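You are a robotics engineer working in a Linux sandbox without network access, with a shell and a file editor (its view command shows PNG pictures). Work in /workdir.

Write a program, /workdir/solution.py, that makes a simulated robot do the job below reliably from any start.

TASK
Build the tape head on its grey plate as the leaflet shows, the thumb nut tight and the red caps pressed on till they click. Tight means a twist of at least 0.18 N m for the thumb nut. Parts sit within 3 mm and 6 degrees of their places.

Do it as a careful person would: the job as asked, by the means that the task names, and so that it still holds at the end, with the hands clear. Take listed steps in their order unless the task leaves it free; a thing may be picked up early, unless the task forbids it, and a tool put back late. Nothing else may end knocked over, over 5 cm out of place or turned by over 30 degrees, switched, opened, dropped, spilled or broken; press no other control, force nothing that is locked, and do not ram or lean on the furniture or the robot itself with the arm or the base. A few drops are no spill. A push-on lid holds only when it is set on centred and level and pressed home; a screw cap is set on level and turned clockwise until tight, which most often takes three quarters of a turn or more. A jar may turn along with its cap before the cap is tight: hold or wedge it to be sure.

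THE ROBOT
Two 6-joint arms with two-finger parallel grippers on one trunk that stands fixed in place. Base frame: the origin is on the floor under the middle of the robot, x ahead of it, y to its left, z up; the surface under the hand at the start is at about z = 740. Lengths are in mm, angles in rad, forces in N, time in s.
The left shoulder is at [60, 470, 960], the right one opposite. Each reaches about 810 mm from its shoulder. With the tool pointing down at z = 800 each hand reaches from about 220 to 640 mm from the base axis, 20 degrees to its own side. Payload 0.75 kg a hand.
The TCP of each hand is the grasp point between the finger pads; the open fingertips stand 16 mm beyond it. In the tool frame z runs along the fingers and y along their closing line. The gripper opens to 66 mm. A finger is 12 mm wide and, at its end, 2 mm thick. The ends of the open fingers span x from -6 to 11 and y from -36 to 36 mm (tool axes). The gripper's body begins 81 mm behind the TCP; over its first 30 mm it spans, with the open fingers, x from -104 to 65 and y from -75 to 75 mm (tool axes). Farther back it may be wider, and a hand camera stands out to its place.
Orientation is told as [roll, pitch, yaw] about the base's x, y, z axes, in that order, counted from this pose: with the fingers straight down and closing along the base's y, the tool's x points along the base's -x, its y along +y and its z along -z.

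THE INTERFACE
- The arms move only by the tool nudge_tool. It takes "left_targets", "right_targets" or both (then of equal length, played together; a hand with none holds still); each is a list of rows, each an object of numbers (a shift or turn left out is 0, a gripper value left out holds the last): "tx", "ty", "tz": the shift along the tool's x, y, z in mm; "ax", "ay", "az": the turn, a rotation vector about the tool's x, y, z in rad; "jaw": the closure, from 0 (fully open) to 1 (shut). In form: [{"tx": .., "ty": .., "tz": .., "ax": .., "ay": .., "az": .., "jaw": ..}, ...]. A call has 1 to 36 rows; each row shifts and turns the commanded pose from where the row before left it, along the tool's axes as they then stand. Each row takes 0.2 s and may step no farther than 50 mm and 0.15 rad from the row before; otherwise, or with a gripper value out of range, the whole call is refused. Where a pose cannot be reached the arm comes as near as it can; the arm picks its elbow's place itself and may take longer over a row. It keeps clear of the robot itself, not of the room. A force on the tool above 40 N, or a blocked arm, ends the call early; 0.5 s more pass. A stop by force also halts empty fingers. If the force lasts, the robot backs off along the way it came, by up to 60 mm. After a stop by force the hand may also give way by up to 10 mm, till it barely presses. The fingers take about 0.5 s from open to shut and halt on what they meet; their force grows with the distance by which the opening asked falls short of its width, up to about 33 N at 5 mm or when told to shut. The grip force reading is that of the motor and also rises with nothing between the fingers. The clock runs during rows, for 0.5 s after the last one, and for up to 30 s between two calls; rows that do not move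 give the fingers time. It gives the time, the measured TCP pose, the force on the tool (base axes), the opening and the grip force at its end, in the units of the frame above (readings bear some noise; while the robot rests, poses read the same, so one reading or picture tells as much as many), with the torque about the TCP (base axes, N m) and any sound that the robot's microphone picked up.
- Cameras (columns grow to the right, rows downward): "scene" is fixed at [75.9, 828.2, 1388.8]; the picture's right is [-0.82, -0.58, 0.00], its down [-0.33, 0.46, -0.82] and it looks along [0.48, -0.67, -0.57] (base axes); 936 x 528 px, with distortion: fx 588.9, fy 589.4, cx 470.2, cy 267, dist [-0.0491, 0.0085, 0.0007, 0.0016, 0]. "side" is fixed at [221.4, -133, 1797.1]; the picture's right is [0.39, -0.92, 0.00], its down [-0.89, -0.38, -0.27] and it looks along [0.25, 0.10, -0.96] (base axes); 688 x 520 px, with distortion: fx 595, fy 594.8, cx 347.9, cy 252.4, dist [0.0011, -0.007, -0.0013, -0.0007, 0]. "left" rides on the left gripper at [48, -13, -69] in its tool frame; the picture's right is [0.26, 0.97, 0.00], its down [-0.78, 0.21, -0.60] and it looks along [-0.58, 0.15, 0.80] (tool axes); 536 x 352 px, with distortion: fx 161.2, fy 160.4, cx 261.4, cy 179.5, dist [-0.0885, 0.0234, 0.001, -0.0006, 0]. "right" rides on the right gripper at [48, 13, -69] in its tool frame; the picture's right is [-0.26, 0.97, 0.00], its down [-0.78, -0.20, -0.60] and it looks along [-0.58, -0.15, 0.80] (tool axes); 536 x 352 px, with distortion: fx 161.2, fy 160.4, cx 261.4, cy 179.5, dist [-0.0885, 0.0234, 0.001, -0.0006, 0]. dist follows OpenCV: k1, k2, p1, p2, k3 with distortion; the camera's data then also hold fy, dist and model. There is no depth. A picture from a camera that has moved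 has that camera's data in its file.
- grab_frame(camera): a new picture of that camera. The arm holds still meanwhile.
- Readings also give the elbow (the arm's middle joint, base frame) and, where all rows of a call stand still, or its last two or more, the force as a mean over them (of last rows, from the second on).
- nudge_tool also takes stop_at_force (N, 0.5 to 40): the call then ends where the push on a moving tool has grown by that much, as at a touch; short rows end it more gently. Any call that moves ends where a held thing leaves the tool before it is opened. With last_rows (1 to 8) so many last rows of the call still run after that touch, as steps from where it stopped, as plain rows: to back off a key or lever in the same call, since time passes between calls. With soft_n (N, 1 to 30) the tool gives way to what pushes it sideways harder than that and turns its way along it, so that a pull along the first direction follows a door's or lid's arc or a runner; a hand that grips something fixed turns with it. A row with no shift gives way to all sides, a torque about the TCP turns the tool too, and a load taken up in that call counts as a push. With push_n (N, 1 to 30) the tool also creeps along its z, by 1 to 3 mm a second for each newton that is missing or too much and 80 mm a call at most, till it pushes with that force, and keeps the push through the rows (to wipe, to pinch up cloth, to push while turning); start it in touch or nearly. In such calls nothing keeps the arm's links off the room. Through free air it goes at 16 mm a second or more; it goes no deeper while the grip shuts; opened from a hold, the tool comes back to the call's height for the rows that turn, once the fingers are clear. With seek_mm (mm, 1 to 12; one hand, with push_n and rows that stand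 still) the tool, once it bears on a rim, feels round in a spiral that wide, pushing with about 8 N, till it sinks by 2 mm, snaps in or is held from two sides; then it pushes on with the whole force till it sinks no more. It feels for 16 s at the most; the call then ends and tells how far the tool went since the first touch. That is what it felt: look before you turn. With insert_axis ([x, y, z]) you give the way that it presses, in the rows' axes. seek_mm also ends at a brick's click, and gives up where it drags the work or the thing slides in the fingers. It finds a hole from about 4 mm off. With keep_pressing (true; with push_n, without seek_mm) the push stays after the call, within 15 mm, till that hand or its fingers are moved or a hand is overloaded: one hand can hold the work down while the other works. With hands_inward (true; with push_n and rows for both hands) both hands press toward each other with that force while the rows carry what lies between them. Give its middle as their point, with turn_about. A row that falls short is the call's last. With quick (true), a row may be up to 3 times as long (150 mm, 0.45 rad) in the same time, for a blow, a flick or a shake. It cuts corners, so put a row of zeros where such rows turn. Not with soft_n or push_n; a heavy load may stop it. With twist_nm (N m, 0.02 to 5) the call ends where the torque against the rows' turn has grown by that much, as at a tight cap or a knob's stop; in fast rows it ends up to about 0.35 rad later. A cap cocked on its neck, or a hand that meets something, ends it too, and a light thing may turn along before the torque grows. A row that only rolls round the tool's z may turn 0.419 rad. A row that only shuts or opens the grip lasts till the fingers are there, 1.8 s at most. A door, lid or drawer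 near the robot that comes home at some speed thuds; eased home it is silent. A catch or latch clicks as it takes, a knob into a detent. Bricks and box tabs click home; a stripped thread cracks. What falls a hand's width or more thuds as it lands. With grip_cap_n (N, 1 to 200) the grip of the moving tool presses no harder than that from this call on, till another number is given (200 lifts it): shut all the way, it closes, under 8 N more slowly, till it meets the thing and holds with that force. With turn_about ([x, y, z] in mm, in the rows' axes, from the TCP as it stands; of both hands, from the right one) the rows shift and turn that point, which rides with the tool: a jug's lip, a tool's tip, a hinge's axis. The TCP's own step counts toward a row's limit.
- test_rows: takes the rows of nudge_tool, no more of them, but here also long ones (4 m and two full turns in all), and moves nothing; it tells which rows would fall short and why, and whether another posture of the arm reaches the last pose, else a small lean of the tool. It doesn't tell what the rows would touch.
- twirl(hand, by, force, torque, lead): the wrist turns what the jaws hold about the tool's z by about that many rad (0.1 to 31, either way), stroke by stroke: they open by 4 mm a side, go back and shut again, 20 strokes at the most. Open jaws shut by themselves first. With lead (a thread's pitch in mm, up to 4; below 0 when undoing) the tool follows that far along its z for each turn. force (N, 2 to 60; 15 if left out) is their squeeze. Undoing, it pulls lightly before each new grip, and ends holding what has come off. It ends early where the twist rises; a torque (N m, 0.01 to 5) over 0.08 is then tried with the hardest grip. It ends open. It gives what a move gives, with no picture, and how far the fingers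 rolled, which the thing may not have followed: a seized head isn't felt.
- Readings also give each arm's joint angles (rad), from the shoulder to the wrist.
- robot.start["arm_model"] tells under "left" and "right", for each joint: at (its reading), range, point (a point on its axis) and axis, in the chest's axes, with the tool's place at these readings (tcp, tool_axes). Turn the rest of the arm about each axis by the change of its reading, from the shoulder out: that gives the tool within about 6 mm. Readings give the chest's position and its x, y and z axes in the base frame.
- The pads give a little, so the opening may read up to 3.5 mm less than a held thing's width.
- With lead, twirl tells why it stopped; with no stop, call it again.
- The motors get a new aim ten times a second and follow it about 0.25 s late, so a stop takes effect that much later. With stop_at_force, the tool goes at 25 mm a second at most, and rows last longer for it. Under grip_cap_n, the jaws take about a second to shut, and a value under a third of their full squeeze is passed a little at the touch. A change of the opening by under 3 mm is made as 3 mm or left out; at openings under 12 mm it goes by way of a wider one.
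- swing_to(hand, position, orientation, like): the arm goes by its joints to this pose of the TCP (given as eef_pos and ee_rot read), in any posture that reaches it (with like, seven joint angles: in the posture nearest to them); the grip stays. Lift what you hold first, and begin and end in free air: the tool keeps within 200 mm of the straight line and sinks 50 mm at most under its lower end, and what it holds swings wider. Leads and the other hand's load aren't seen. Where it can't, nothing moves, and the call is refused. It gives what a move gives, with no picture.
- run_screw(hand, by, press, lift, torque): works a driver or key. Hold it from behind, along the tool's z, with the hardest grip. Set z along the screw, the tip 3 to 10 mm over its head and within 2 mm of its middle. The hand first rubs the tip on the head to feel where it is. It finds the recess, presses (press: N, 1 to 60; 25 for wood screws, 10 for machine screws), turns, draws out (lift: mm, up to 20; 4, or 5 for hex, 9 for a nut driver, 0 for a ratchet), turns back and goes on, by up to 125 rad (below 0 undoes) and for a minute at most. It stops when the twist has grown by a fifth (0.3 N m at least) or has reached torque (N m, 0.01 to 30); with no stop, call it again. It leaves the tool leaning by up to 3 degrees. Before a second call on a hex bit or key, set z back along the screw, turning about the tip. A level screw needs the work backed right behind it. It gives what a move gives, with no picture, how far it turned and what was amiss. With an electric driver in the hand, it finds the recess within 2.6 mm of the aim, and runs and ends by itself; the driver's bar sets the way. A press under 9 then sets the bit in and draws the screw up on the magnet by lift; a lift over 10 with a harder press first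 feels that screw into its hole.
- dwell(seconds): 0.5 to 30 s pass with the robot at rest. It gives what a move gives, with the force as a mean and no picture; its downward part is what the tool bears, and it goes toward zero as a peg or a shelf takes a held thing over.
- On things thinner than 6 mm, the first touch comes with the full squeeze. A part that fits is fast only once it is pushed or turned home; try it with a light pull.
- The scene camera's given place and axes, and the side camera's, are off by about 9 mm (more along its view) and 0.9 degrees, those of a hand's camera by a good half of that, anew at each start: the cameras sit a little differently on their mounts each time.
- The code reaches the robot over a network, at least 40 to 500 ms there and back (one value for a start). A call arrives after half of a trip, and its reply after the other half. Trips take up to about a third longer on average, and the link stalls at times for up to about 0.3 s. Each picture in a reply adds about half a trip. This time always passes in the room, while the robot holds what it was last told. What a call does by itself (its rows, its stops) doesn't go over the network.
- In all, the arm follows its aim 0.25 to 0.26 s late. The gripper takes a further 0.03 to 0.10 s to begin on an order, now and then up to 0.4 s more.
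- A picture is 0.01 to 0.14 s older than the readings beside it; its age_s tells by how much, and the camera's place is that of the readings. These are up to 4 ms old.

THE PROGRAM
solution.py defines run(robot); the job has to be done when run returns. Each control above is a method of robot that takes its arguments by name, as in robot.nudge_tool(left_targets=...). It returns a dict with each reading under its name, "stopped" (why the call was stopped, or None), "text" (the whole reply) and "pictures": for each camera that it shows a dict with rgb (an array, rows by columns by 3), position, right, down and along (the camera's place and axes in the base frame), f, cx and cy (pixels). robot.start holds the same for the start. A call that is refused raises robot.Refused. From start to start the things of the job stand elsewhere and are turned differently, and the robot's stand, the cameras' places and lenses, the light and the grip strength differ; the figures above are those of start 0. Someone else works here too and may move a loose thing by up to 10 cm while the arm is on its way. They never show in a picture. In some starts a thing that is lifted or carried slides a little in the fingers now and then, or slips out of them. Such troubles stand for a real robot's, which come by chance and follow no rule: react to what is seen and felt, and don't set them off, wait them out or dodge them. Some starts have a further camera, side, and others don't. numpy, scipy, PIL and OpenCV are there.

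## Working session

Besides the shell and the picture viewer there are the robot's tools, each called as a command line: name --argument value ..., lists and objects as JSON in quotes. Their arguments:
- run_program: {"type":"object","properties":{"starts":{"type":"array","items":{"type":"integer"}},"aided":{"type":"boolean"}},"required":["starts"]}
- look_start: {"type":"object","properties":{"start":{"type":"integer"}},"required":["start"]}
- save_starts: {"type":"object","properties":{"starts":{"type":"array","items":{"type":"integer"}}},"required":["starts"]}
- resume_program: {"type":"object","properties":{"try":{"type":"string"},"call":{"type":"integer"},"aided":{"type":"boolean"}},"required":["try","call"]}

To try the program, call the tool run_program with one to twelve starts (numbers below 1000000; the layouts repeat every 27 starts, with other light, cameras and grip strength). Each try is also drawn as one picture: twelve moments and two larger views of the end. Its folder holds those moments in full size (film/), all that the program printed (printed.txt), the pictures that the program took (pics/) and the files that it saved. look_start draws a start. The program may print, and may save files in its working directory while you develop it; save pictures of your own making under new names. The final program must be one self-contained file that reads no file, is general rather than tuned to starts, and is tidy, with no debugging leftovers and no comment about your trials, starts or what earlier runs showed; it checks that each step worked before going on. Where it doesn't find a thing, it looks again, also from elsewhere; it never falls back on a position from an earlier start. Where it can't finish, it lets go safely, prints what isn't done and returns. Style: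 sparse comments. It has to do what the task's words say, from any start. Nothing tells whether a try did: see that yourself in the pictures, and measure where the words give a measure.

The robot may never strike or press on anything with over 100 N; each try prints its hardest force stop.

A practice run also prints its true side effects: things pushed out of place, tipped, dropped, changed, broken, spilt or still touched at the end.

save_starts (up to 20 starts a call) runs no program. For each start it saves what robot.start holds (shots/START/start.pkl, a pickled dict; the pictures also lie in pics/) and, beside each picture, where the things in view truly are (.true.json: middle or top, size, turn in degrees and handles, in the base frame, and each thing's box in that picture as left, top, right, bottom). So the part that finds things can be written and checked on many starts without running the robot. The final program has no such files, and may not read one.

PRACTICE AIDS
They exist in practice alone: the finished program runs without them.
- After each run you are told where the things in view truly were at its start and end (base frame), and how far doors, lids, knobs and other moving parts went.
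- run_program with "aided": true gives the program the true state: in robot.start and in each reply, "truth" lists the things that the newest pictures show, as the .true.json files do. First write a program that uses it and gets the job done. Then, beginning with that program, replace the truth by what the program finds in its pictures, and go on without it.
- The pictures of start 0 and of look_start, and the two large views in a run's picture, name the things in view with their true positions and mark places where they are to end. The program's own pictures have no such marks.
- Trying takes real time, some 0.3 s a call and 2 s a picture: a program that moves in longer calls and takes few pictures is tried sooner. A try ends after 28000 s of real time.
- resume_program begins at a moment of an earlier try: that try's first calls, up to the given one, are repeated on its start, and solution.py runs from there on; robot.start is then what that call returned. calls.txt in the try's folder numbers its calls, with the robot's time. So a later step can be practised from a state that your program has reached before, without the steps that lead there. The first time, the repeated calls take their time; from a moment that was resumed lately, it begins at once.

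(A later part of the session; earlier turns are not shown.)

```bash
cd /workdir && sed -n 1,420p solution.py
```

```text
"""Builds the tape head with two soft arms, guided by their hand cameras.

Lengths are in mm, and heights count from the bench top. Poses are 4 x 4 matrices; small
changes of a pose are six numbers, a shift in mm and a rotation vector in mrad.
"""
import contextlib
import functools
import itertools

import cv2
import numpy as np
from scipy.spatial import ConvexHull
from scipy.spatial.transform import Rotation

BENCH = 740.0
X, Y, Z = range(3)


# ---------------------------------------------------------------- geometry

def shift(x=0.0, y=0.0, z=0.0):
    pose = np.eye(4)
    pose[:3, 3] = x, y, z
    return pose


def turn(axis, angle):
    pose, i, j = np.eye(4), (axis + 1) % 3, (axis + 2) % 3
    pose[i, i] = pose[j, j] = np.cos(angle)
    pose[j, i] = np.sin(angle)
    pose[i, j] = -pose[j, i]
    return pose


def change(six):
    pose = shift(*six[:3])
    pose[:3, :3] = cv2.Rodrigues(np.asarray(six[3:], float) / 1000)[0]
    return pose


def as_six(pose):
    return np.r_[pose[:3, 3], Rotation.from_matrix(pose[:3, :3]).as_rotvec() * 1000]


def inv(pose):
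    back = np.eye(4)
    back[:3, :3] = pose[:3, :3].T
    back[:3, 3] = -pose[:3, 3] @ pose[:3, :3]
    return back


def carry(pose, points):
    return points @ pose[:3, :3].T + pose[:3, 3]


def norm(vectors):
    return np.sqrt(np.sum(np.square(vectors), -1))


def wrap(angle, period=2 * np.pi):
    return (angle + period / 2) % period - period / 2


def tilt_of(pose):
    return np.arccos(np.clip(pose[Z, Z], -1, 1))


def astray(pose):
    """Whether a part does not stand plainly on the bench."""
    return tilt_of(pose) > 0.12 or pose[Z, 3] > 3


def circle(count):
    angle = np.arange(count) * 2 * np.pi / count
    return np.stack([np.cos(angle), np.sin(angle), 0 * angle], 1)


def line(a, b, step=2.5):
    a, b = np.asarray(a, float), np.asarray(b, float)
    count = max(2, int(norm(b - a) / step))
    return a + (np.arange(count)[:, None] + 0.5) / count * (b - a)


def slopes(pose_at, state, slots, frame):
    """How a pose changes, in the axes of frame, with the given slots of the state."""
    before, after = inv(frame), inv(pose_at(state)) @ frame
    out = np.zeros((6, len(state)))
    for slot in slots:
        moved = state.copy()
        moved[slot] += 1e-4
        d = (before @ pose_at(moved) @ after - np.eye(4)) * 1e4
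        out[:, slot] = d[0, 3], d[1, 3], d[2, 3], d[2, 1] * 1e3, d[0, 2] * 1e3, d[1, 0] * 1e3
    return out


class Tube:
    """An upright cylinder. Its edges: b(ottom), t(op), s(ides), h(ole), u(nder hole); faint ones in capitals."""

    def __init__(self, low, high, radius, bore=0.0, edges='btsh', at=(0.0, 0.0)):
        self.low, self.high, self.radius, self.bore = low, high, radius, bore
        self.edges, self.at = edges, np.array([*at, 0.0])
        around = circle(int(8 + radius * 0.7))
        levels = np.linspace(low, high, 2 + int((high - low) / 9))
        self.skin = np.vstack([self.at + around * radius + (0, 0, z) for z in levels])

    def outline(self, eye, faint):
        """Yields edge points with their tangents and outward directions."""
        edges = self.edges.lower() if faint else self.edges
        for edge, out, up in (('b', 1, -1), ('t', 1, 1), ('h', -1, 1), ('u', -1, -1)):
            radius, z = self.radius if out > 0 else self.bore, self.high if up > 0 else self.low
            if edge in edges and radius and (out > 0 or up * (eye[Z] - z) > 0):
                around = circle(int(np.clip(radius * 3, 20, 90)))
                yield (self.at + around * radius + (0, 0, z), np.cross((0, 0, 1), around),
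                       around * out + (0, 0, up))
        away = (eye - self.at)[:2]
        if 's' in edges and norm(away) > self.radius:
            for side in (1, -1):
                angle = np.arctan2(away[1], away[0]) + side * np.arccos(self.radius / norm(away))
                out = np.array([np.cos(angle), np.sin(angle), 0])
                foot = self.at + out * self.radius
                yield line(foot + (0, 0, self.low), foot + (0, 0, self.high), 2), (0, 0, 1), out

    def hides(self, points, eye, grow):
        ray = eye - points + 1e-9
        a = (self.low - grow - points[:, Z]) / ray[:, Z]
        b = (self.high + grow - points[:, Z]) / ray[:, Z]
        enter, leave = np.maximum(np.minimum(a, b), 0), np.minimum(np.maximum(a, b), 1)
        start, ray = (points - self.at)[:, :2], ray[:, :2]
        nearest = np.clip(-np.sum(start * ray, 1) / np.sum(ray * ray, 1), enter, leave)
        least, first, last = (norm(start + t[:, None] * ray) for t in (nearest, enter, leave))
        return (leave > enter) & (least < self.radius + grow) & (np.maximum(first, last) > self.bore - grow)

    def gap(self, points):
        reach = norm((points - self.at)[:, :2])
        inward = self.bore - reach if self.bore else -np.inf
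        return np.maximum(np.maximum(reach - self.radius, inward),
                          np.maximum(self.low - points[:, Z], points[:, Z] - self.high))


class Hull:
    """A convex solid, with crisp edges given as (from, to, outward direction)."""

    def __init__(self, corners, edges=()):
        self.skin, self.edges = np.array(corners, float), edges
        self.planes = np.unique(ConvexHull(self.skin).equations.round(4), axis=0)

    def outline(self, eye, faint):
        for a, b, out in self.edges:
            along = np.subtract(b, a)
            yield line(a, b, 1.5 + norm(along) / 100), along / norm(along), out

    def hides(self, points, eye, grow):
        height = points @ self.planes[:, :3].T + self.planes[:, 3] - grow
        rate = (eye - points) @ self.planes[:, :3].T + 1e-9
        enter = np.where(rate < 0, -height / rate, 0).max(1)
        leave = np.where(rate > 0, -height / rate, 1).min(1)
        return np.minimum(leave, 1) > np.maximum(enter, 0)

    def gap(self, points):
        return (points @ self.planes[:, :3].T + self.planes[:, 3]).max(1)


def box(xs, ys, zs, edges='', pose=np.eye(4), step=None):
    spans, crisp = np.array([xs, ys, zs], float), []
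    for axis, ends in itertools.product(range(3), itertools.product((0, 1), repeat=2)):
        if ('s' if axis == Z else 'bt'[ends[1]]) in edges:
            others, pair, out = [k for k in range(3) if k != axis], np.zeros((2, 3)), np.zeros(3)
            pair[:, axis], pair[:, others] = spans[axis], spans[others, ends]
            out[others] = 2 * np.array(ends) - 1
            crisp.append((*carry(pose, pair), pose[:3, :3] @ out))
    solid = Hull(carry(pose, np.array(list(itertools.product(*spans)))), crisp)
    if step:
        grid = [np.linspace(a, b, 2 + int((b - a) / step)) for a, b in spans]
        solid.skin = carry(pose, np.array(list(itertools.product(*grid))))
    return solid


# ---------------------------------------------------------------- the things of the job

class Kind:
    """A shape with its tint, a mark that shows the tint and, for a part, where the finger pads take it."""

    def __init__(self, name, tint, solids, width=0.0, grip_height=0.0, depth=6.0, aside=0.0, play=10.0):
        self.name, self.tint, self.solids = name, tint, solids
        self.width, self.grip_height, self.depth, self.aside, self.play = width, grip_height, depth, aside, play
        self.skin = np.vstack([solid.skin for solid in solids])
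        self.height, self.radius = self.skin[:, Z].max(), norm(self.skin[:, :2]).max()
        first = solids[0]
        if isinstance(first, Hull):
            self.mark = first.skin.mean(0) * (1, 1, 0.3)
        else:
            self.mark = np.array([0, 0.78 * first.radius, first.high])

    def resting(self, tilt, heading=0.0):
        """The pose on the ground with its middle over the origin and its top tilted toward heading."""
        pose = turn(Z, heading) @ turn(Y, tilt) @ shift(z=-self.height / 2)
        return shift(z=-carry(pose, self.skin)[:, Z].min()) @ pose


SPINDLE, POCKET = (0.0, 60.0), (-40.0, -104.0)
NEAR_POST, MIDDLE_POST, END_POST = (-36.0, -52.0), (42.0, -28.0), (36.0, -98.0)
MAT, PLATE_TOP, SPINDLE_TOP, POST_TOP, POCKET_TOP = 1.2, 13.7, 98.5, 70.0, 25.3

PLATE = Kind('plate', 'grey', [
    box((-68, 68), (-125, 125), (0, PLATE_TOP), 'bts', step=12),
    Tube(PLATE_TOP, 81, 6, 0, 'bs', SPINDLE), Tube(81, SPINDLE_TOP, 4, 0, 's', SPINDLE),
    box((-16.5, 16.5), (-10.5, 10.5), (PLATE_TOP, POCKET_TOP), 't', shift(*POCKET), step=8),
    *[tube for post in (NEAR_POST, MIDDLE_POST, END_POST) for tube in (
        Tube(PLATE_TOP, 22, 7, 0, 'bts', post), Tube(22, 61, 5, 0, 'ts', post),
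        Tube(61, POST_TOP, 4, 0, 'ts', post))]])
LEAFLET = Kind('leaflet', 'pale', [
    box((0, 2), (-210, 210), (0, 300), 'bs', turn(Y, 0.349), step=14),
    box((2, 145), (-210, 210), (0, 3), 'b', step=20),
    Hull([(x, y, z) for x, z in ((3, 0), (145, 0), (55, 145)) for y in (-190, 190)])])
ROBOT_BASE = box((-200, 165), (-298, 298), (-100, 65))
WALL = Kind('wall', 'grey', [box((0, 40), (-900, 900), (0, 900), 'b')])
RING = Kind('brake ring', 'brown', [Tube(0, 10.2, 22, 6.15)], 43, 7, 4.5)
HUB = Kind('reel hub', 'dark', [Tube(0, 3.4, 60, 0, 'bt'), Tube(3.4, 29, 36.5, 34.2, 'tsh'),
                                Tube(3.4, 33.7, 11.8, 6.15, 'th')], 23.6, 26, 8, play=6)
ROLL = Kind('tape roll', 'brown', [Tube(0, 30.3, 54.9, 37.3)], 17.6, 25, 5, aside=46.1, play=7)
DISC = Kind('clamp disc', 'blue', [Tube(0, 3.4, 45.8, 0, 'bt'), Tube(3.4, 15.3, 14.5, 6.1, 'bth')], 29, 11, 5)
SLEEVE = Kind('spacer sleeve', 'pale', [Tube(0, 11.8, 11.1, 6.2, 'thBSU')], 22, 7.5, 5)
NUT = Kind('thumb nut', 'brass', [Tube(5.4, 17, 15.2, 4.2, 'thBS'), Tube(0, 5.4, 9.3, 4.2, 'BSU')], 30, 12, 6)
GUIDE = Kind('guide roller', 'pale', [Tube(0, 4, 14.2, 0, 'bT'), Tube(4, 35, 11, 0, 's'),
                                      Tube(35, 38, 14.2, 5.25, 'thB')], 28, 26, 6)
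PINCH = Kind('pinch roller', 'dark', [Tube(1.2, 36.8, 15.8, 0, 'bts'), Tube(36.8, 37.8, 8, 5.25, 'th')], 32, 25, 8)
CAP = Kind('red cap', 'red', [Tube(0, 11.9, 9.1, 0, 'bts'), Tube(11.9, 13.8, 7.1, 0, 't')], 18, 8, 5)
WIPER = Kind('felt wiper', 'felt', [box((-7, 7), (-12.8, 12.8), (0, 45.6), 'bts', step=7)], 26, 34, 8)
NUT_TWIST = 0.18
PARTS = {RING: 1, HUB: 1, ROLL: 1, DISC: 1, SLEEVE: 1, NUT: 1, PINCH: 1, GUIDE: 2, CAP: 3, WIPER: 1}


class Site:
    """A part's place on the plate, with the heights of its foot: home, meeting its pin, and as low as it is carried."""

    def __init__(self, kind, at, seat, entry, stop=None):
        self.kind, self.at, self.seat, self.entry, self.stop = kind, at, seat, entry, stop or seat
        self.caught = entry - min(6, (entry - self.stop) / 2)
        self.part, self.fast = None, kind not in (NUT, CAP)

    @property
    def done(self):
        return self.part is not None and self.fast


def leaflet_steps():
    posts = NEAR_POST, MIDDLE_POST, END_POST
    return [Site(RING, SPINDLE, 14, SPINDLE_TOP), Site(HUB, SPINDLE, 24, SPINDLE_TOP),
            Site(ROLL, SPINDLE, 27.5, 53, 35), Site(DISC, SPINDLE, 58, SPINDLE_TOP),
            Site(SLEEVE, SPINDLE, 74, SPINDLE_TOP), Site(NUT, SPINDLE, 86, SPINDLE_TOP, 92.5),
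            *[Site(kind, post, 24, POST_TOP) for kind, post in zip((PINCH, GUIDE, GUIDE), posts)],
            *[Site(CAP, post, 63, POST_TOP, 64) for post in posts], Site(WIPER, POCKET, 14, POCKET_TOP)]


@functools.lru_cache(maxsize=64)
def fingers(opening):
    """Two wedges and their thumb loops, in the tool frame."""
    wedges, loops = [], []
    for side in (1, -1):
        def point(x, out, back):
            return x, side * (opening / 2 + out), 16 - back
        far = [point(-1.79 - 0.356 * back, 0.08 + 0.098 * back, back) for back in (2, 58)]
        near = [point(7.96 + 0.203 * back, 2.23 + 0.429 * back, back) for back in (2, 44)]
        tip = [point(x, 0, 0) for x in (1, 6.6)]
        wedges.append(Hull([point(x, out, back) for back in (0, 62) for x in (-1.8 - 0.356 * back, 8 + 0.203 * back)
                            for out in (0.08 + 0.098 * back, 2.23 + 0.46 * back)],
                           [(*far, (-1, -side, 0)), (*near, (1, side, 0)), (*tip, (0, -side, 1))]))
        loops.append(Hull([point(x, out, back) for out in (7, 36)
                           for x, back in ((14, 46), (22, 51), (26, 62), (22, 90), (-24, 90), (-24, 62))]))
    return wedges, loops


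FINGERTIP = np.array([5.0, 0, 16])
HAND = [box((-28, 24), (-72, 72), (-112, -74)), box((22, 65), (-26, 26), (-95, -58)),
        box((-40, 40), (-42, 42), (-240, -110)),
        Hull([(x, y, z) for x, z in ((-25, -100), (-104, -94), (-118, -122), (-80, -143), (-25, -130))
              for y in (-23, 23)])]


# ---------------------------------------------------------------- pictures

class View:
    """One picture of a hand camera, with its colours sorted into tints."""

    def __init__(self, picture):
        self.lens = [picture[key] for key in ('f', 'fy', 'cx', 'cy')] + list(picture['dist'][:4])
        self.rgb = cv2.GaussianBlur(np.asarray(picture['rgb'], np.float32), (0, 0), 0.6)
        self.rows, self.columns = self.rgb.shape[:2]
        some = self.rgb[::3, ::3].reshape(-1, 3)
        most, least = some.max(1), some.min(1)
        neutral = some[(most > 70) & (most < 245) & (least > 0.7 * most)]
        cast = np.median(neutral / neutral.mean(1, keepdims=True), 0) if len(neutral) > 200 else 1
        hue, saturation, value = cv2.split(cv2.cvtColor(self.rgb / np.float32(cast), cv2.COLOR_RGB2HSV))
        green = (hue > 130) & (hue < 195)
        bench = green & (saturation > 0.4) & (value > 40)
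        value = value / (np.percentile(value[bench], 60) if bench.sum() > 500 else 125)
        colour, warm = (saturation - 0.3) * value, (hue + 30) % 360 - 30
        bench = green & (colour > 0.07)
        dull = ~bench & (colour < 0.1)
        yellow = (warm > 30) & (warm < 110) & (saturation > 0.1) & (value > 0.45)
        masks = {'bench': bench, 'grey': dull, 'dark': dull & (value < 0.85), 'pale': dull & (value > 0.55),
                 'red': (warm < 12) & (saturation > 0.3) & (value > 0.3),
                 'brown': (warm > 5) & (warm < 50) & (saturation > 0.2) & (value > 0.2),
                 'blue': (hue > 200) & (hue < 250) & (saturation > 0.4) & (value > 0.4),
                 'brass': yellow | (self.rgb[..., :2].min(2) > 240), 'felt': yellow | dull & (value < 0.5),
                 'finger': dull & (value < 0.6)}
        self.tints = {name: cv2.GaussianBlur(mask.astype(np.float32), (0, 0), 0.7) for name, mask in masks.items()}

    def pixels(self, points):
        fx, fy, cx, cy, k1, k2, p1, p2 = self.lens
        depth = np.maximum(points[..., Z], 1e-3)
        x, y = np.clip(points[..., X] / depth, -5, 5), np.clip(points[..., Y] / depth, -5, 5)
        r2 = x * x + y * y
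        k = 1 + k1 * r2 + k2 * r2 * r2
        return np.stack([fx * (x * k + 2 * p1 * x * y + p2 * (r2 + 2 * x * x)) + cx,
                         fy * (y * k + p1 * (r2 + 2 * y * y) + 2 * p2 * x * y) + cy], -1)

    def shows(self, pixels):
        u, v = pixels[..., 0], pixels[..., 1]
        return (u > 5) & (u < self.columns - 6) & (v > 5) & (v < self.rows - 6)

    @staticmethod
    def sample(image, pixels, method=cv2.INTER_LINEAR):
        return cv2.remap(image, pixels.astype(np.float32), None, method, borderMode=cv2.BORDER_REPLICATE)

    def across(self, image, pixels, normals, reach):
        """Profiles of the image across an edge, from inside to outside in half pixels."""
        steps = np.arange(-int(2 * reach), int(2 * reach) + 1) / 2
        middle = pixels[:, None] + steps[:, None] * normals[:, None]
        beside = (normals[:, ::-1] * (1, -1))[:, None]
        return steps, sum(self.sample(image, middle + k * beside, cv2.INTER_CUBIC) for k in (-1, 0, 1)) / 3


def peak(steps, strength, reach):
    """The place and height of the best peak within reach in each profile."""
    off, before, after = steps / reach[:, None], np.roll(strength, 1, 1), np.roll(strength, -1, 1)
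    heights = strength * ((strength >= before) & (strength >= after) & (np.abs(off) <= 1))
    best = np.arange(len(strength)), np.argmax(heights * np.exp(-0.5 * off ** 2), 1)
    between = 0.5 * (before - after)[best] / np.minimum((before - 2 * strength + after)[best], -1e-6)
    return steps[best[1]] + np.clip(between, -1, 1) / 2, heights[best]


class Track:
    """The edges of one body in one view, and how they pull on its pose before the camera."""

    def __init__(self, view, body, slope):
        self.view, self.body, self.slope = view, body, slope
        self.count, self.match, self.size, self.vacant, self.spread, self.chosen_at = 0, 0.0, 0.0, 0.0, 0.0, np.inf

    def select(self, pose, blinds, framed=True):
        """Picks the edge points in sight; blinds are (pose, solids, margin) of what may hide them."""
        solids, eye = self.body.kind.solids, inv(pose)[:3, 3]
        edges = [np.broadcast_arrays(*edge) for solid in solids for edge in solid.outline(eye, self.body.fallen)]
        points, tangents, outward = (np.vstack(part) for part in zip(*edges))
        if not self.body.parent and not self.body.fallen:
            points[:, Z] = np.maximum(points[:, Z], MAT)
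        seen = carry(pose, points)
        keep = np.nonzero(self.view.shows(self.view.pixels(seen)) & (seen[:, Z] > 20) | (not framed))[0]
        for solid in solids:
            keep = keep[~solid.hides(points[keep], eye, -0.15)]
        for other, hiders, margin in blinds:
            back = inv(other)
            for solid in hiders:
                keep = keep[~solid.hides(carry(back, seen[keep]), back[:3, 3], margin)]
        self.points, self.tangents, self.outward = points[keep], tangents[keep], outward[keep]
        beyond = self.points + 0.8 * self.outward
        self.rim = ~np.any([solid.hides(2 * beyond - eye, eye, -0.15) for solid in solids], 0)
        self.count, self.chosen_at = len(keep), pose[:3, 3]

    @property
    def merit(self):
        return np.where(self.good, 1, -1.5).sum()

    def verdict(self):
        """How much this view speaks for the body being there, from -1 to 1."""
        return (2 * self.match - 1) * min(1, self.size / (12 + self.body.kind.radius))

    def project(self, pose):
        seen = carry(pose, self.points)
        pixels = self.view.pixels(seen)
        rates = np.stack([self.view.pixels(seen + step) - pixels for step in np.eye(3) * 0.01], 2) * 100
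        along, out = (np.einsum('nij,nj->ni', rates, v @ pose[:3, :3].T) for v in (self.tangents, self.outward))
        normals = along[:, ::-1] * (1, -1) / (norm(along)[:, None] + 1e-9)
        normals *= np.where(np.sum(normals * out, 1) < 0, -1, 1)[:, None]
        pull = np.einsum('nij,ni->nj', rates, normals)
        return pixels, normals, np.hstack([pull, np.cross(seen, pull) / 1000]), np.minimum(norm(along), 1.2)

    def measure(self, pose, doubt, widest, narrowing):
        """Normal equations for a change of pose. Far edges are sought by tint, near ones by contrast."""
        view, tint = self.view, self.body.kind.tint
        pixels, normals, rows, spacing = self.project(pose)
        spread = np.sqrt(np.maximum(np.sum(rows @ doubt * rows, 1), 0))
        reach = np.maximum(np.minimum(2.5 * spread + 1.5, widest) * narrowing, 1.5)
        steps, mask = view.across(view.tints[tint], pixels, normals, reach.max() + 2.5)
        miss, height = peak(steps, -np.gradient(mask, axis=1), reach)
        trust = (self.rim & (height > 0.07)) * 1.0
        near = np.nonzero(reach < 3)[0]
        if len(near):
            steps, colours = view.across(view.rgb, pixels[near], normals[near], 5)
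            slope = 2 * np.gradient(colours, axis=1)
            on_bench, green = peak(steps, slope @ ((0, 1, -1) if tint == 'blue' else (-1, 1, 0)), reach[near])
            anywhere, contrast = peak(steps, norm(slope), reach[near])
            beyond = pixels[near] + (on_bench[:, None] + 2) * normals[near]
            outside = view.sample(view.tints['bench'], beyond[None])[0]
            clear = self.rim[near] & (outside > 0.5) & (green > 8)
            miss[near] = np.where(clear, on_bench, anywhere)
            trust[near] = np.where(clear, 1, 0.6 * (contrast > 10))
        scale = np.maximum(0.35, reach / 4)
        weight = trust * spacing / 4 / (scale ** 2 + miss ** 2)
        self.spread, self.good = np.median(spread), (trust > 0) & (np.abs(miss) < 0.8)
        within = np.array([pixels - depth * normals for depth in (1.5, 3)])
        inside = view.sample(view.tints[tint], within).max(0) > 0.4
        empty = view.sample(view.tints['bench'], within).min(0) > 0.5
        self.size = max(spacing[self.rim].sum(), 1e-6)
        self.match = spacing[self.rim & self.good & inside].sum() / self.size
        self.vacant = spacing[self.rim & empty].sum() / self.size
        return rows.T @ (weight[:, None] * rows), rows.T @ (weight * miss)


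# ---------------------------------------------------------------- where things are
```

```bash
cd /workdir && sed -n 420,925p solution.py
```

```text
# ---------------------------------------------------------------- where things are

STANDING = np.array([1, 1, 0.02, 0.05, 0.05, 0.05])


class Body:
    """A thing that stands on the bench, or rides on a parent: the plate or an arm."""

    def __init__(self, kind, slots, parent=None, fallen=False):
        self.kind, self.slots, self.parent, self.fallen = kind, slots, parent, fallen
        self.base, self.belief = np.eye(4), 0.0

    def pose_at(self, state):
        pose = self.base @ change(state[self.slots])
        return self.parent.pose_at(state) @ pose if self.parent else pose

    def all_slots(self):
        return np.r_[self.slots, self.parent.slots] if self.parent else self.slots


def agreement(tracks):
    """The share of the expected outlines that is seen."""
    seen = sum(track.match * track.size for track in tracks.values())
    return seen / (sum(track.size for track in tracks.values()) + 10)


class World:
    """One Kalman filter over the errors of both arms and the poses of all bodies."""

    def __init__(self):
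        self.state, self.cover, self.bodies = np.zeros(0), np.zeros((0, 0)), []
        self.unused, self.dice = [], np.random.default_rng(0)

    def new_slots(self, sigmas):
        slots = len(self.state) + np.arange(len(sigmas))
        self.state, self.cover = np.pad(self.state, (0, len(sigmas))), np.pad(self.cover, (0, len(sigmas)))
        self.loosen(slots, sigmas)
        return slots

    def loosen(self, slots, sigmas, keep=1.0):
        self.state[slots] *= keep
        self.cover[slots] *= keep
        self.cover[:, slots] *= keep
        self.cover[slots, slots] += np.square(sigmas)

    def pose(self, thing):
        return thing.pose_at(self.state)

    def put(self, body, pose, sigmas, parent=None):
        body.parent, body.base = parent, inv(self.pose(parent)) @ pose if parent else pose
        self.loosen(body.slots, sigmas, keep=0.0)

    def add(self, kind, pose, sigmas):
        body = Body(kind, self.unused.pop() if self.unused else self.new_slots(np.zeros(6)))
        self.put(body, pose, sigmas)
        self.bodies.append(body)
        return body

    def remove(self, body):
        self.bodies.remove(body)
        self.unused.append(body.slots)

    def is_free(self, kind, pose):
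        core = carry(pose, kind.skin * 0.7 + (0, 0, 3))
        return all(solid.gap(carry(inv(self.pose(body)), core)).min() > 0
                   for body in self.bodies for solid in body.kind.solids)

    def blinds(self, arm, state, body=None):
        """What stands before or near a body as the camera sees it, in the camera's frame."""
        back = inv(arm.camera_at(state))
        out = [(back @ arm.pose_at(state), arm.wedges + arm.loops, 0.8)]
        aim = (back @ body.pose_at(state))[:3, 3] if body else None
        for other in self.bodies:
            pose = back @ other.pose_at(state)
            if body:
                spans = sum((b.kind.radius + b.kind.height) / norm(c) for b, c in ((body, aim), (other, pose[:3, 3])))
                if other is body or norm(aim / norm(aim) - pose[:3, 3] / norm(pose[:3, 3])) > spans:
                    continue
            out.append((pose, other.kind.solids, 0.8 if other.parent is arm else 0.4))
        return out

    def fit(self, view, arm, bodies, cover=None, widest=24, guess=None):
        """The state, its covariance and the tracks that the view would give; nothing is kept."""
        cover = self.cover if cover is None else cover
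        state, known = (self.state if guess is None else guess).copy(), np.linalg.inv(cover)
        for _ in range(3):
            camera = arm.camera_at(state)
            own = slopes(arm.camera_at, state, arm.slots, camera)
            tracks = [Track(view, body, slopes(body.pose_at, state, body.all_slots(), camera) - own) for body in bodies]
            for narrowing in (1, 0.75, 0.55, 0.4, 0.28, 0.2, 0.13, 0.09, 0.06, 0.06):
                back, weight, pull = inv(arm.camera_at(state)), known.copy(), known @ (self.state - state)
                for track in tracks:
                    pose = back @ track.body.pose_at(state)
                    if norm(pose[:3, 3] - track.chosen_at) > 3:
                        track.select(pose, self.blinds(arm, state, track.body) if track.body is not arm.jaws else [])
                    if track.count >= 6:
                        a, b = track.measure(pose, track.slope @ cover @ track.slope.T, widest, narrowing)
                        weight += track.slope.T @ a @ track.slope
                        pull += track.slope.T @ b
                state = state + np.linalg.solve(weight, pull)
            if norm(as_six(back @ camera)[3:]) < 10:
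                break
        cover = np.linalg.inv(weight)
        return state, (cover + cover.T) / 2, {track.body: track for track in tracks if track.count >= 6}

    def accept(self, state, cover):
        """Large corrections are not quite linear, and so leave some doubt behind."""
        self.state, self.cover = state, cover + np.diag(0.08 * (state - self.state)) ** 2

    def learn(self, view, arm, bodies):
        """Takes in a view, leaving out the bodies that don't match it, and returns the tracks."""
        state, cover, tracks = self.fit(view, arm, bodies)
        if tracks and np.median([track.spread for track in tracks.values()]) > 3:
            for _ in range(24):
                if agreement(tracks) > 0.65:
                    break
                guess = self.state + 1.5 * np.linalg.cholesky(self.cover) @ self.dice.standard_normal(len(state))
                other = self.fit(view, arm, bodies, guess=guess)
                if agreement(other[2]) > max(0.5, agreement(tracks) + 0.1):
                    state, cover, tracks = other
        matching = [body for body, track in tracks.items() if track.match > 0.3]
        if any(track.good.sum() > 3 for body, track in tracks.items() if body not in matching):
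            state, cover, again = self.fit(view, arm, matching, guess=state if agreement(tracks) > 0.5 else None)
            tracks.update(again)
        self.accept(state, cover)
        return tracks


# ---------------------------------------------------------------- the arms

UPPER_ARM, FOREARM, WRIST = 305.86, 300.03, 199.75
FLANGE = shift(WRIST) @ turn(Y, np.pi / 2)
DOWN = turn(Y, np.pi)
JOINT_LOW = np.array([-3.0, -1.5, 0.2, -2.9, 0.15, -2.9])
JOINT_HIGH = np.array([3.0, 1.41, 2.85, 2.9, 2.12, 2.9])
LEAST_ELBOW, WIDE_OPEN = 0.35, 66
MOUNTS = {'left': (48, -12.6, -69.1, -543.6, -418.4, 1264.0), 'right': (48, 12.6, -69.1, -448.3, -582.4, 1758.8)}
ROW_KEYS = ('tx', 'ty', 'tz', 'ax', 'ay', 'az')


def forward(q):
    """The tool's pose from the shoulder. q: yaw, lean of the upper arm, elbow, roll, wrist, twist."""
    return (turn(Z, q[0]) @ turn(Y, q[1] - np.pi / 2) @ shift(UPPER_ARM) @ turn(Y, q[2]) @ shift(FOREARM)
            @ turn(X, q[3]) @ turn(Y, q[4]) @ turn(X, q[5]) @ FLANGE)


def backward(pose):
    pose = pose @ inv(FLANGE)
    x, y, z = pose[:3, 3]
    cosine = (x * x + y * y + z * z - UPPER_ARM ** 2 - FOREARM ** 2) / (2 * UPPER_ARM * FOREARM)
    elbow = np.arccos(np.clip(cosine, -1, 1))
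    yaw = np.arctan2(y, x)
    lean = np.arctan2(np.hypot(x, y), z) - np.arctan2(FOREARM * np.sin(elbow), UPPER_ARM + FOREARM * np.cos(elbow))
    rest = inv(turn(Z, yaw) @ turn(Y, lean + elbow - np.pi / 2)) @ pose
    return np.array([yaw, lean, elbow, np.arctan2(rest[1, 0], -rest[2, 0]), np.arccos(np.clip(rest[0, 0], -1, 1)),
                     np.arctan2(rest[0, 1], rest[0, 2])])


def jacobian(q):
    """Shift (mm) and turn (rad) of the tool per rad of each joint, in the base's axes."""
    here = forward(q)
    return slopes(forward, q, range(6), shift(*here[:3, 3])) / np.array([1, 1, 1, 1e3, 1e3, 1e3])[:, None]


def displaced(q, offset):
    """Joints that shift the tool by about offset while the wrist stays as it is."""
    goal, q = forward(q)[:3, 3] + offset, q.copy()
    for _ in range(5):
        rates = jacobian(q)[:3, :3]
        q[:3] += np.linalg.solve(rates.T @ rates + 1500 * np.eye(3), rates.T @ (goal - forward(q)[:3, 3]))
    return q


def weight_levers(q):
    """Roughly the torque (N m) that the arm's own weight puts on each joint."""
    upper, fore = np.sin(q[1]), np.sin(q[1] + q[2])
    hand = fore * np.cos(q[4]) + np.cos(q[1] + q[2]) * np.cos(q[3]) * np.sin(q[4])
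    return np.array([0, 7.5 * upper + 4 * fore + 0.7 * hand, 4 * fore + 0.7 * hand,
                     -0.7 * fore * np.sin(q[3]) * np.sin(q[4]),
                     0.7 * (fore * np.cos(q[3]) * np.cos(q[4]) + np.cos(q[1] + q[2]) * np.sin(q[4])), 0])


class Linkage:
    """An arm's joint readings, and the errors that lie between them and the true pose of its tool."""

    RESIDUE = np.array([0.5, 0.5, 0.5, 2, 2, 2])

    def __init__(self, world, name):
        self.world, self.name = world, name
        self.side = 1 if name == 'left' else -1
        self.shoulder = shift(60, 470 * self.side, 960 - BENCH)
        self.offsets, self.flex, self.stand, self.tip, self.residue, self.mount = groups = [
            world.new_slots(sigmas) for sigmas in (
                [35, 35, 35, 70, 45, 50], [0.01, 3, 3, 10, 10, 0.01], [3, 3, 4, 6, 6, 3],
                [1, 0.5, 1, 4, 4, 4], self.RESIDUE, [5, 5, 5, 6, 6, 6])]
        self.slots = np.concatenate(groups)
        # The joints' offsets turn the tool by degrees but shift it by millimetres only.
        rates = jacobian(backward(inv(self.shoulder) @ shift(350, 300 * self.side, 150) @ DOWN))[:3] / 1000
        block = np.ix_(self.offsets, self.offsets)
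        world.cover[block] = np.linalg.inv(np.linalg.inv(world.cover[block]) + rates.T @ rates / 7 ** 2)
        self.jaws = Body(None, world.new_slots(np.full(6, 0.01)), self)
        self.looked_from = None

    def read(self, reply):
        """Blends the joint angles with the tool's pose, as both readings bear noise."""
        angles = np.array(reply[self.name + '_joint angles'])[[0, 1, 3, 4, 5, 6]]
        q = angles * (-self.side, 1, 1, -self.side, 1, -self.side) + (0, 0.1955, -0.1957, 0, -0.0005, 0)
        told = shift(*reply[self.name + '_eef_pos']) @ shift(z=-BENCH)
        told[:3, :3] = Rotation.from_euler('xyz', reply[self.name + '_ee_rot']).as_matrix() @ DOWN[:3, :3]
        self.told = told = inv(self.shoulder) @ told
        here, noise = forward(q), np.array([0.2, 0.2, 0.2, 1e-3, 1e-3, 1e-3])
        miss = np.r_[told[:3, 3] - here[:3, 3], as_six(told @ inv(here))[3:] / 1000] / noise
        rates = jacobian(q) / noise[:, None]
        self.q = q + np.linalg.solve(rates.T @ rates + np.eye(6) / 5e-4 ** 2, rates.T @ miss)
        self.opening = reply[self.name + '_gripper_width']
        self.wedges, self.loops = fingers(self.opening)
        self.jaws.kind = Kind('fingers', 'finger', self.wedges)

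    def bend(self, state, q):
        return (state[self.offsets] + state[self.flex] * weight_levers(q)) / 1000

    def pose_at(self, state, q=None):
        q = self.q if q is None else q
        return (self.shoulder @ change(state[self.stand]) @ forward(q + self.bend(state, q))
                @ change(state[self.tip] + state[self.residue]))

    def camera_at(self, state):
        return self.pose_at(state) @ change(state[self.mount] * (1, 1, 1, 0, 0, 0)) @ change(MOUNTS[self.name]) \
            @ change(state[self.mount] * (0, 0, 0, 1, 1, 1))

    def joints_for(self, pose):
        state = self.world.state
        root, tip = self.shoulder @ change(state[self.stand]), change(state[self.tip] + state[self.residue])
        q = backward(inv(root) @ pose @ inv(tip))
        return q - self.bend(state, q - self.bend(state, q))

    def reachable(self, pose):
        """The pose, tilted about the TCP as far as it takes to keep the elbow from straightening."""
        outward = np.arctan2(*(pose[:2, 3] - self.shoulder[:2, 3])[::-1])
        frame = shift(*pose[:3, 3]) @ turn(Z, outward)
        for tilt in np.arange(0, 0.3, 0.005):
            tilted = frame @ turn(Y, -tilt) @ inv(frame) @ pose
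            if self.joints_for(tilted)[2] > LEAST_ELBOW:
                break
        return tilted

    def age(self):
        """The part of the error that no model explains holds only near where it was seen."""
        here = forward(self.q)
        moved = as_six(inv(self.looked_from) @ here) if self.looked_from is not None else np.zeros(6)
        keep = 0.85 * np.exp(-norm(moved[:3]) / 150 - norm(moved[3:]) / 700)
        self.world.loosen(self.residue, self.RESIDUE * np.sqrt(1 - keep ** 2), keep)
        self.looked_from = here


class Stopped(Exception):
    """A move ended early."""


class Arm(Linkage):
    """Moves a linkage. Its joints are soft, so each is aimed past its goal by its sag and friction."""

    FRICTION = np.array([3, 10, 7, 2, 4, 3]) / 1000
    SAG = np.array([0, 1.7, 1.8, 0, 0, 0]) / 1000
    STIFFNESS = np.array([100, 240, 230, 40, 110, 20.0])

    def __init__(self, robot, world, name, sounds):
        super().__init__(world, name)
        self.robot, self.sounds, self.held = robot, sounds, None
        self.trim = np.array([-self.FRICTION, self.FRICTION])
        self.take(robot.start)
        self.aim, self.adrift, self.shut = self.told, False, False

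    @property
    def pose(self):
        return self.world.pose(self)

    def take(self, reply):
        self.read(reply)
        self.reply, self.force = reply, np.array(reply[self.name + '_force'])
        self.sounds.append(str(reply.get('heard') or ''))

    def swing(self, q):
        """An absolute move, after which the commanded pose is known again."""
        aim, self.adrift = forward(q - self.SAG * weight_levers(q)), False
        goal = shift(z=BENCH) @ self.shoulder @ aim
        like = np.insert((q - (0, 0.1955, -0.1957, 0, 0, 0)) * (-self.side, 1, 1, -self.side, 1, -self.side), 2, 0)
        self.take(self.robot.swing_to(
            hand=self.name, position=goal[:3, 3].tolist(), like=like.tolist(),
            orientation=Rotation.from_matrix(goal[:3, :3] @ DOWN[:3, :3]).as_euler('xyz').tolist()))
        self.aim = aim
        self.check()

    def send(self, rows, **options):
        self.take(self.robot.nudge_tool(**{self.name + '_targets': rows}, **options))
        self.check()

    def check(self):
        """A stop, or a row that falls short, leaves the commanded pose known only roughly."""
        if self.reply['stopped'] or 'out of reach' in self.reply['text']:
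            self.aim, self.adrift = self.told, True
        if self.reply['stopped']:
            raise Stopped(self.reply['stopped'])

    def follow(self, path, push=0.0, learn=True):
        """Runs through joint positions, a row each, and ends pushing down with push (N)."""
        if self.adrift:
            with contextlib.suppress(self.robot.Refused):
                self.swing(self.q)
        sense, last, rows = np.zeros(6), self.q, []
        for q in [*path, path[-1]]:
            sense, last = np.clip(sense + (q - last) / 1.5e-3, -1, 1), q
            extra = ((1 - sense) * self.trim[0] + (1 + sense) * self.trim[1]) / 2 - self.SAG * weight_levers(q)
            if push:
                extra = extra - jacobian(q)[Z] / 1000 * push / self.STIFFNESS
            goal, start = forward(q + extra), self.aim
            whole = as_six(inv(start) @ goal)
            count = 1 + int(max(norm(whole[:3]) / 45, norm(whole[3:]) / 140))
            for k in range(count):
                aim = start @ change(whole * (k + 1) / count)
                step = as_six(inv(self.aim) @ aim) / (1, 1, 1, 1e3, 1e3, 1e3)
                rows.append(dict(zip(ROW_KEYS, step.tolist())))
                self.aim = aim
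        for first in range(0, len(rows), 36):
            self.send(rows[first:first + 36])
        if learn and not self.adrift:
            miss = np.clip(path[-1] - self.q, -0.015, 0.015) * (np.abs(sense) > 0.6)
            self.trim += miss * np.where(np.array([sense < 0, sense > 0]), 0.8, 0.3)
            band = np.clip((self.trim[1] - self.trim[0]) / 2, 0.3 * self.FRICTION, 2.5 * self.FRICTION)
            lead = np.where(sense > 0, self.trim[1] - band, self.trim[0] + band)
            self.trim = np.clip([lead - band, lead + band], -0.04, 0.04)

    def slide(self, goal, step=4.0, **options):
        """A straight move of the tool, by step (mm) a row."""
        start = self.pose
        whole = as_six(inv(start) @ self.reachable(goal))
        count = 1 + int(max(norm(whole[:3]), norm(whole[3:]) / 6) / step)
        self.follow([self.joints_for(start @ change(whole * (k + 1) / count)) for k in range(count)], **options)

    def settle(self, goal, within=0.4):
        """Corrects the tool's pose till it is near enough, and asks for less with each try."""
        goal = self.reachable(goal)
        for allowed in np.geomspace(within, 3, 12):
            miss = norm((goal[:3, 3] - self.pose[:3, 3]) * (1, 1, 0.5))
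            if miss < allowed and norm(as_six(inv(goal) @ self.pose)[3:]) < 15 * allowed:
                return
            self.slide(goal)
        self.trim = np.array([-self.FRICTION, self.FRICTION])
        raise Stopped('the hand does not get to its place')

    def roll(self, by, step=0.4, **options):
        """Turns the last joint alone, clockwise as the tool looks."""
        count = 1 + int(abs(by) / step)
        self.aim = self.aim @ turn(Z, by)
        self.send([{'az': by / count}] * count, **options)

    def twist(self):
        """The torque against a clockwise roll, with the joint's friction in it."""
        return -np.dot(self.reply[self.name + '_moment'], self.told[:3, Z])

    def grip(self, opening):
        self.shut = opening == 0
        self.send([{'jaw': float(np.clip(1 - opening / WIDE_OPEN, 0, 1))}])

    def view(self):
        self.age()
        return View(self.robot.grab_frame(camera=self.name)['pictures'][self.name])


# ---------------------------------------------------------------- keeping clear

def stance(place, heading, lean):
    """The tool at a place, turned to a heading and leaning that way about its closing line."""
    return shift(*place) @ turn(Z, heading) @ turn(Y, -lean) @ DOWN


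def heading_of(pose):
    return np.arctan2(-pose[0, 1], pose[1, 1])


class Room:
    """The obstacles as they are known now, for one hand with a given opening and load."""

    def __init__(self, world, arm, opening, margin, load=None, ignore=()):
        self.arm, self.load = arm, load
        bodies = [body for body in world.bodies if body not in ignore and not isinstance(body.parent, Arm)]
        self.cloud = np.vstack([carry(world.pose(body), body.kind.skin) for body in bodies] + [[(0, 0, -999)]])
        self.walls = [(inv(world.pose(body)), solid, 4 * (body.kind is WALL))
                      for body in bodies if body.kind in (WALL, LEAFLET) for solid in body.kind.solids]
        self.walls.append((np.eye(4), ROBOT_BASE, 15))
        wedges, loops = fingers(round(opening))
        self.solids = [(s, 2.0) for s in wedges] + [(s, min(5.0, margin)) for s in loops] + [(s, margin) for s in HAND]
        self.corners = np.vstack([solid.skin for solid, _ in self.solids])
        self.margins = np.concatenate([[size] * len(solid.skin) for solid, size in self.solids])

    def spare(self, tool):
        """The least room (mm) left beyond the margins, up to 25."""
        corners = carry(tool, self.corners)
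        rooms = [np.where((self.margins > 2) | (corners[:, Z] < 0.5), corners[:, Z] - self.margins, 25)]
        rooms += [solid.gap(carry(back, corners)) - self.margins - extra for back, solid, extra in self.walls]
        near = carry(inv(tool), self.cloud)
        near = near[norm(near - (0, 0, -100)) < 215]
        rooms += [solid.gap(near) - margin for solid, margin in self.solids]
        if self.load:
            kind, pose = self.load
            rooms += [solid.gap(carry(inv(pose), near)) - 4 for solid in kind.solids]
            rooms += [solid.gap(carry(back @ tool @ pose, kind.skin)) - 4 for back, solid, _ in self.walls]
            rooms.append(carry(tool @ pose, kind.skin)[:, Z] - 4)
        return min(25, np.concatenate(rooms).min())

    def route(self, start, goal):
        """Joint positions from start to goal: up, across and down, as low and direct as is clear."""
        def tool(q):
            return self.arm.pose_at(self.arm.world.state, q)

        a, b, best = tool(start)[:3, 3], tool(goal)[:3, 3], None
        allowed = min(0, self.spare(tool(start)), self.spare(tool(goal))) - 1
        options = itertools.product((0, 20, 45, 75, 110, 160), (0, 45, 100, 170, 250))
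        for rise, back in sorted(options, key=lambda option: option[0] + 1.5 * option[1]):
            top = max(a[Z], b[Z]) + rise
            stops = [start, displaced(start, (-back, 0, top - a[Z])), displaced(goal, (-back, 0, top - b[Z])), goal]
            if any(np.any(q < JOINT_LOW) or np.any(q > JOINT_HIGH) for q in stops[1:3]):
                continue
            legs, room = [], 25
            for p, r in zip(stops, stops[1:]):
                count = int(np.ceil(np.abs((r - p) * (550, 550, 450, 200, 260, 180)).max() / 20))
                legs.append([p + (r - p) * (k + 1) / count for k in range(count)])
            for pose in map(tool, itertools.chain(*legs)):
                apart = min(norm(pose[:2, 3] - a[:2]), norm(pose[:2, 3] - b[:2]))
                room = min(room, self.spare(pose) - min(8, apart / 5))
                if best and room <= best[0] or room < -30:
                    break
            else:
                up, across, down = legs
                best = room, up + across[:2] + across[2:-2][1::2] + across[2:][-2:] + down + [goal]
            if room >= allowed:
                break
        return best[1] if best and best[0] > allowed - 6 else None


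# ---------------------------------------------------------------- choosing how to hold a part

LEANS = (0.0, 0.15, 0.3, 0.45, 0.6, 0.7, 0.75, 0.8, 0.85, 0.9)
SPINS = (0.0, *[side * spin for spin in (0.15, 0.3, 0.45, 0.6, 0.8, 1.0, 1.2, 1.45, 1.7, 2.0) for side in (1, -1)])
GRASP_LOW, GRASP_HIGH = JOINT_LOW + (0, 0, 0.22, 0, 0.07, 0), JOINT_HIGH - (0.05, 0.01, 0, 0.05, 0.05, 0.05)


class Grasp:
    """A way to hold a part; tool is the tool's pose in a frame at the part's foot, facing its heading."""

    def __init__(self, arm, kind, lean, variant):
        self.arm, self.kind, self.lean = arm, kind, lean
        self.across, self.may_fit = kind is WIPER and variant < 0, kind is not NUT or lean < 0.2
        self.width = 14 if self.across else kind.width
        self.opening = min(WIDE_OPEN, self.width + 2 * kind.play)
        floor = 3.4 if kind is DISC else 0
        height = max(kind.grip_height, floor + 2 + kind.depth * abs(np.cos(lean)) + 5 * abs(np.sin(lean)))
        height = np.interp(abs(lean), (1, 2.2), (height, kind.height - height))
        pads = stance((0, kind.aside * variant, height), 0, lean)
        self.tool = pads @ shift(0 if kind is NUT else -2, 0, kind.depth - FINGERTIP[Z])

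    def slack(self, along, across, up, about_along, about_across):
        """Sigmas for the held part's own axes, from those along and across the finger pads."""
        sigmas = np.array([along, across, up, about_along, about_across, 3])
        return sigmas[[1, 0, 2, 4, 3, 5]] if self.across else sigmas

    def at(self, place, heading):
        return place @ turn(Z, heading) @ self.tool

    def headings(self, place, outward):
        """The headings to try, in the place's own axes."""
        if self.kind is WIPER:
            return np.array([0, np.pi]) + self.across * np.pi / 2
        if tilt_of(place) > 0.12:
            return np.arctan2(place[Z, Y], place[Z, X]) + np.arange(32) * np.pi / 16
        return outward - heading_of(place) + np.array(SPINS)

    def best_heading(self, room, place, rises):
        """(cost, heading) for the part at place, and lifted from there by each of the rises."""
        best, outward = (np.inf, None), np.arctan2(*(place[:2, 3] - self.arm.shoulder[:2, 3])[::-1])
        for heading in self.headings(place, outward):
            tool = self.at(place, heading)
            spin, lean, slant = wrap(heading_of(tool) - outward), tilt_of(tool @ DOWN), abs(tool[Z, Y])
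            cost = 0.6 * spin ** 2 + (lean - 0.15) ** 2 + 10 * slant ** 2
            if cost > best[0] or abs(spin) > 2.2 or lean > 1.05 or slant > 0.25:
                continue
            tools = [shift(z=rise) @ tool for rise in rises]
            q = np.array([self.arm.joints_for(tool) for tool in tools])
            if np.any(q < GRASP_LOW) or np.any(q > GRASP_HIGH):
                continue
            strain = np.maximum(0, (6 * (q[:, 1].max() - 1.3), 0.95 - q[:, 2].min(), 0.7 - q[:, 4].min()))
            cost += 5 * strain @ strain
            if cost < best[0]:
                spare = min(room.spare(tool) for tool in tools)
                if spare > -2:
                    best = min(best, (cost + 1.5 * (max(0, 12 - spare) / 12) ** 2, heading), key=lambda pair: pair[0])
        return best


def grasps(arms, kind, all_round=False):
    variants, steps = (1, -1) if kind in (ROLL, WIPER) else (1,), 6 if kind.radius > 20 else 16
    leans = np.arange(-steps, steps + 1) * 0.15 if all_round else LEANS
    return [Grasp(arm, kind, lean, variant) for arm in arms for lean in leans for variant in variants]


# ---------------------------------------------------------------- finding things
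```

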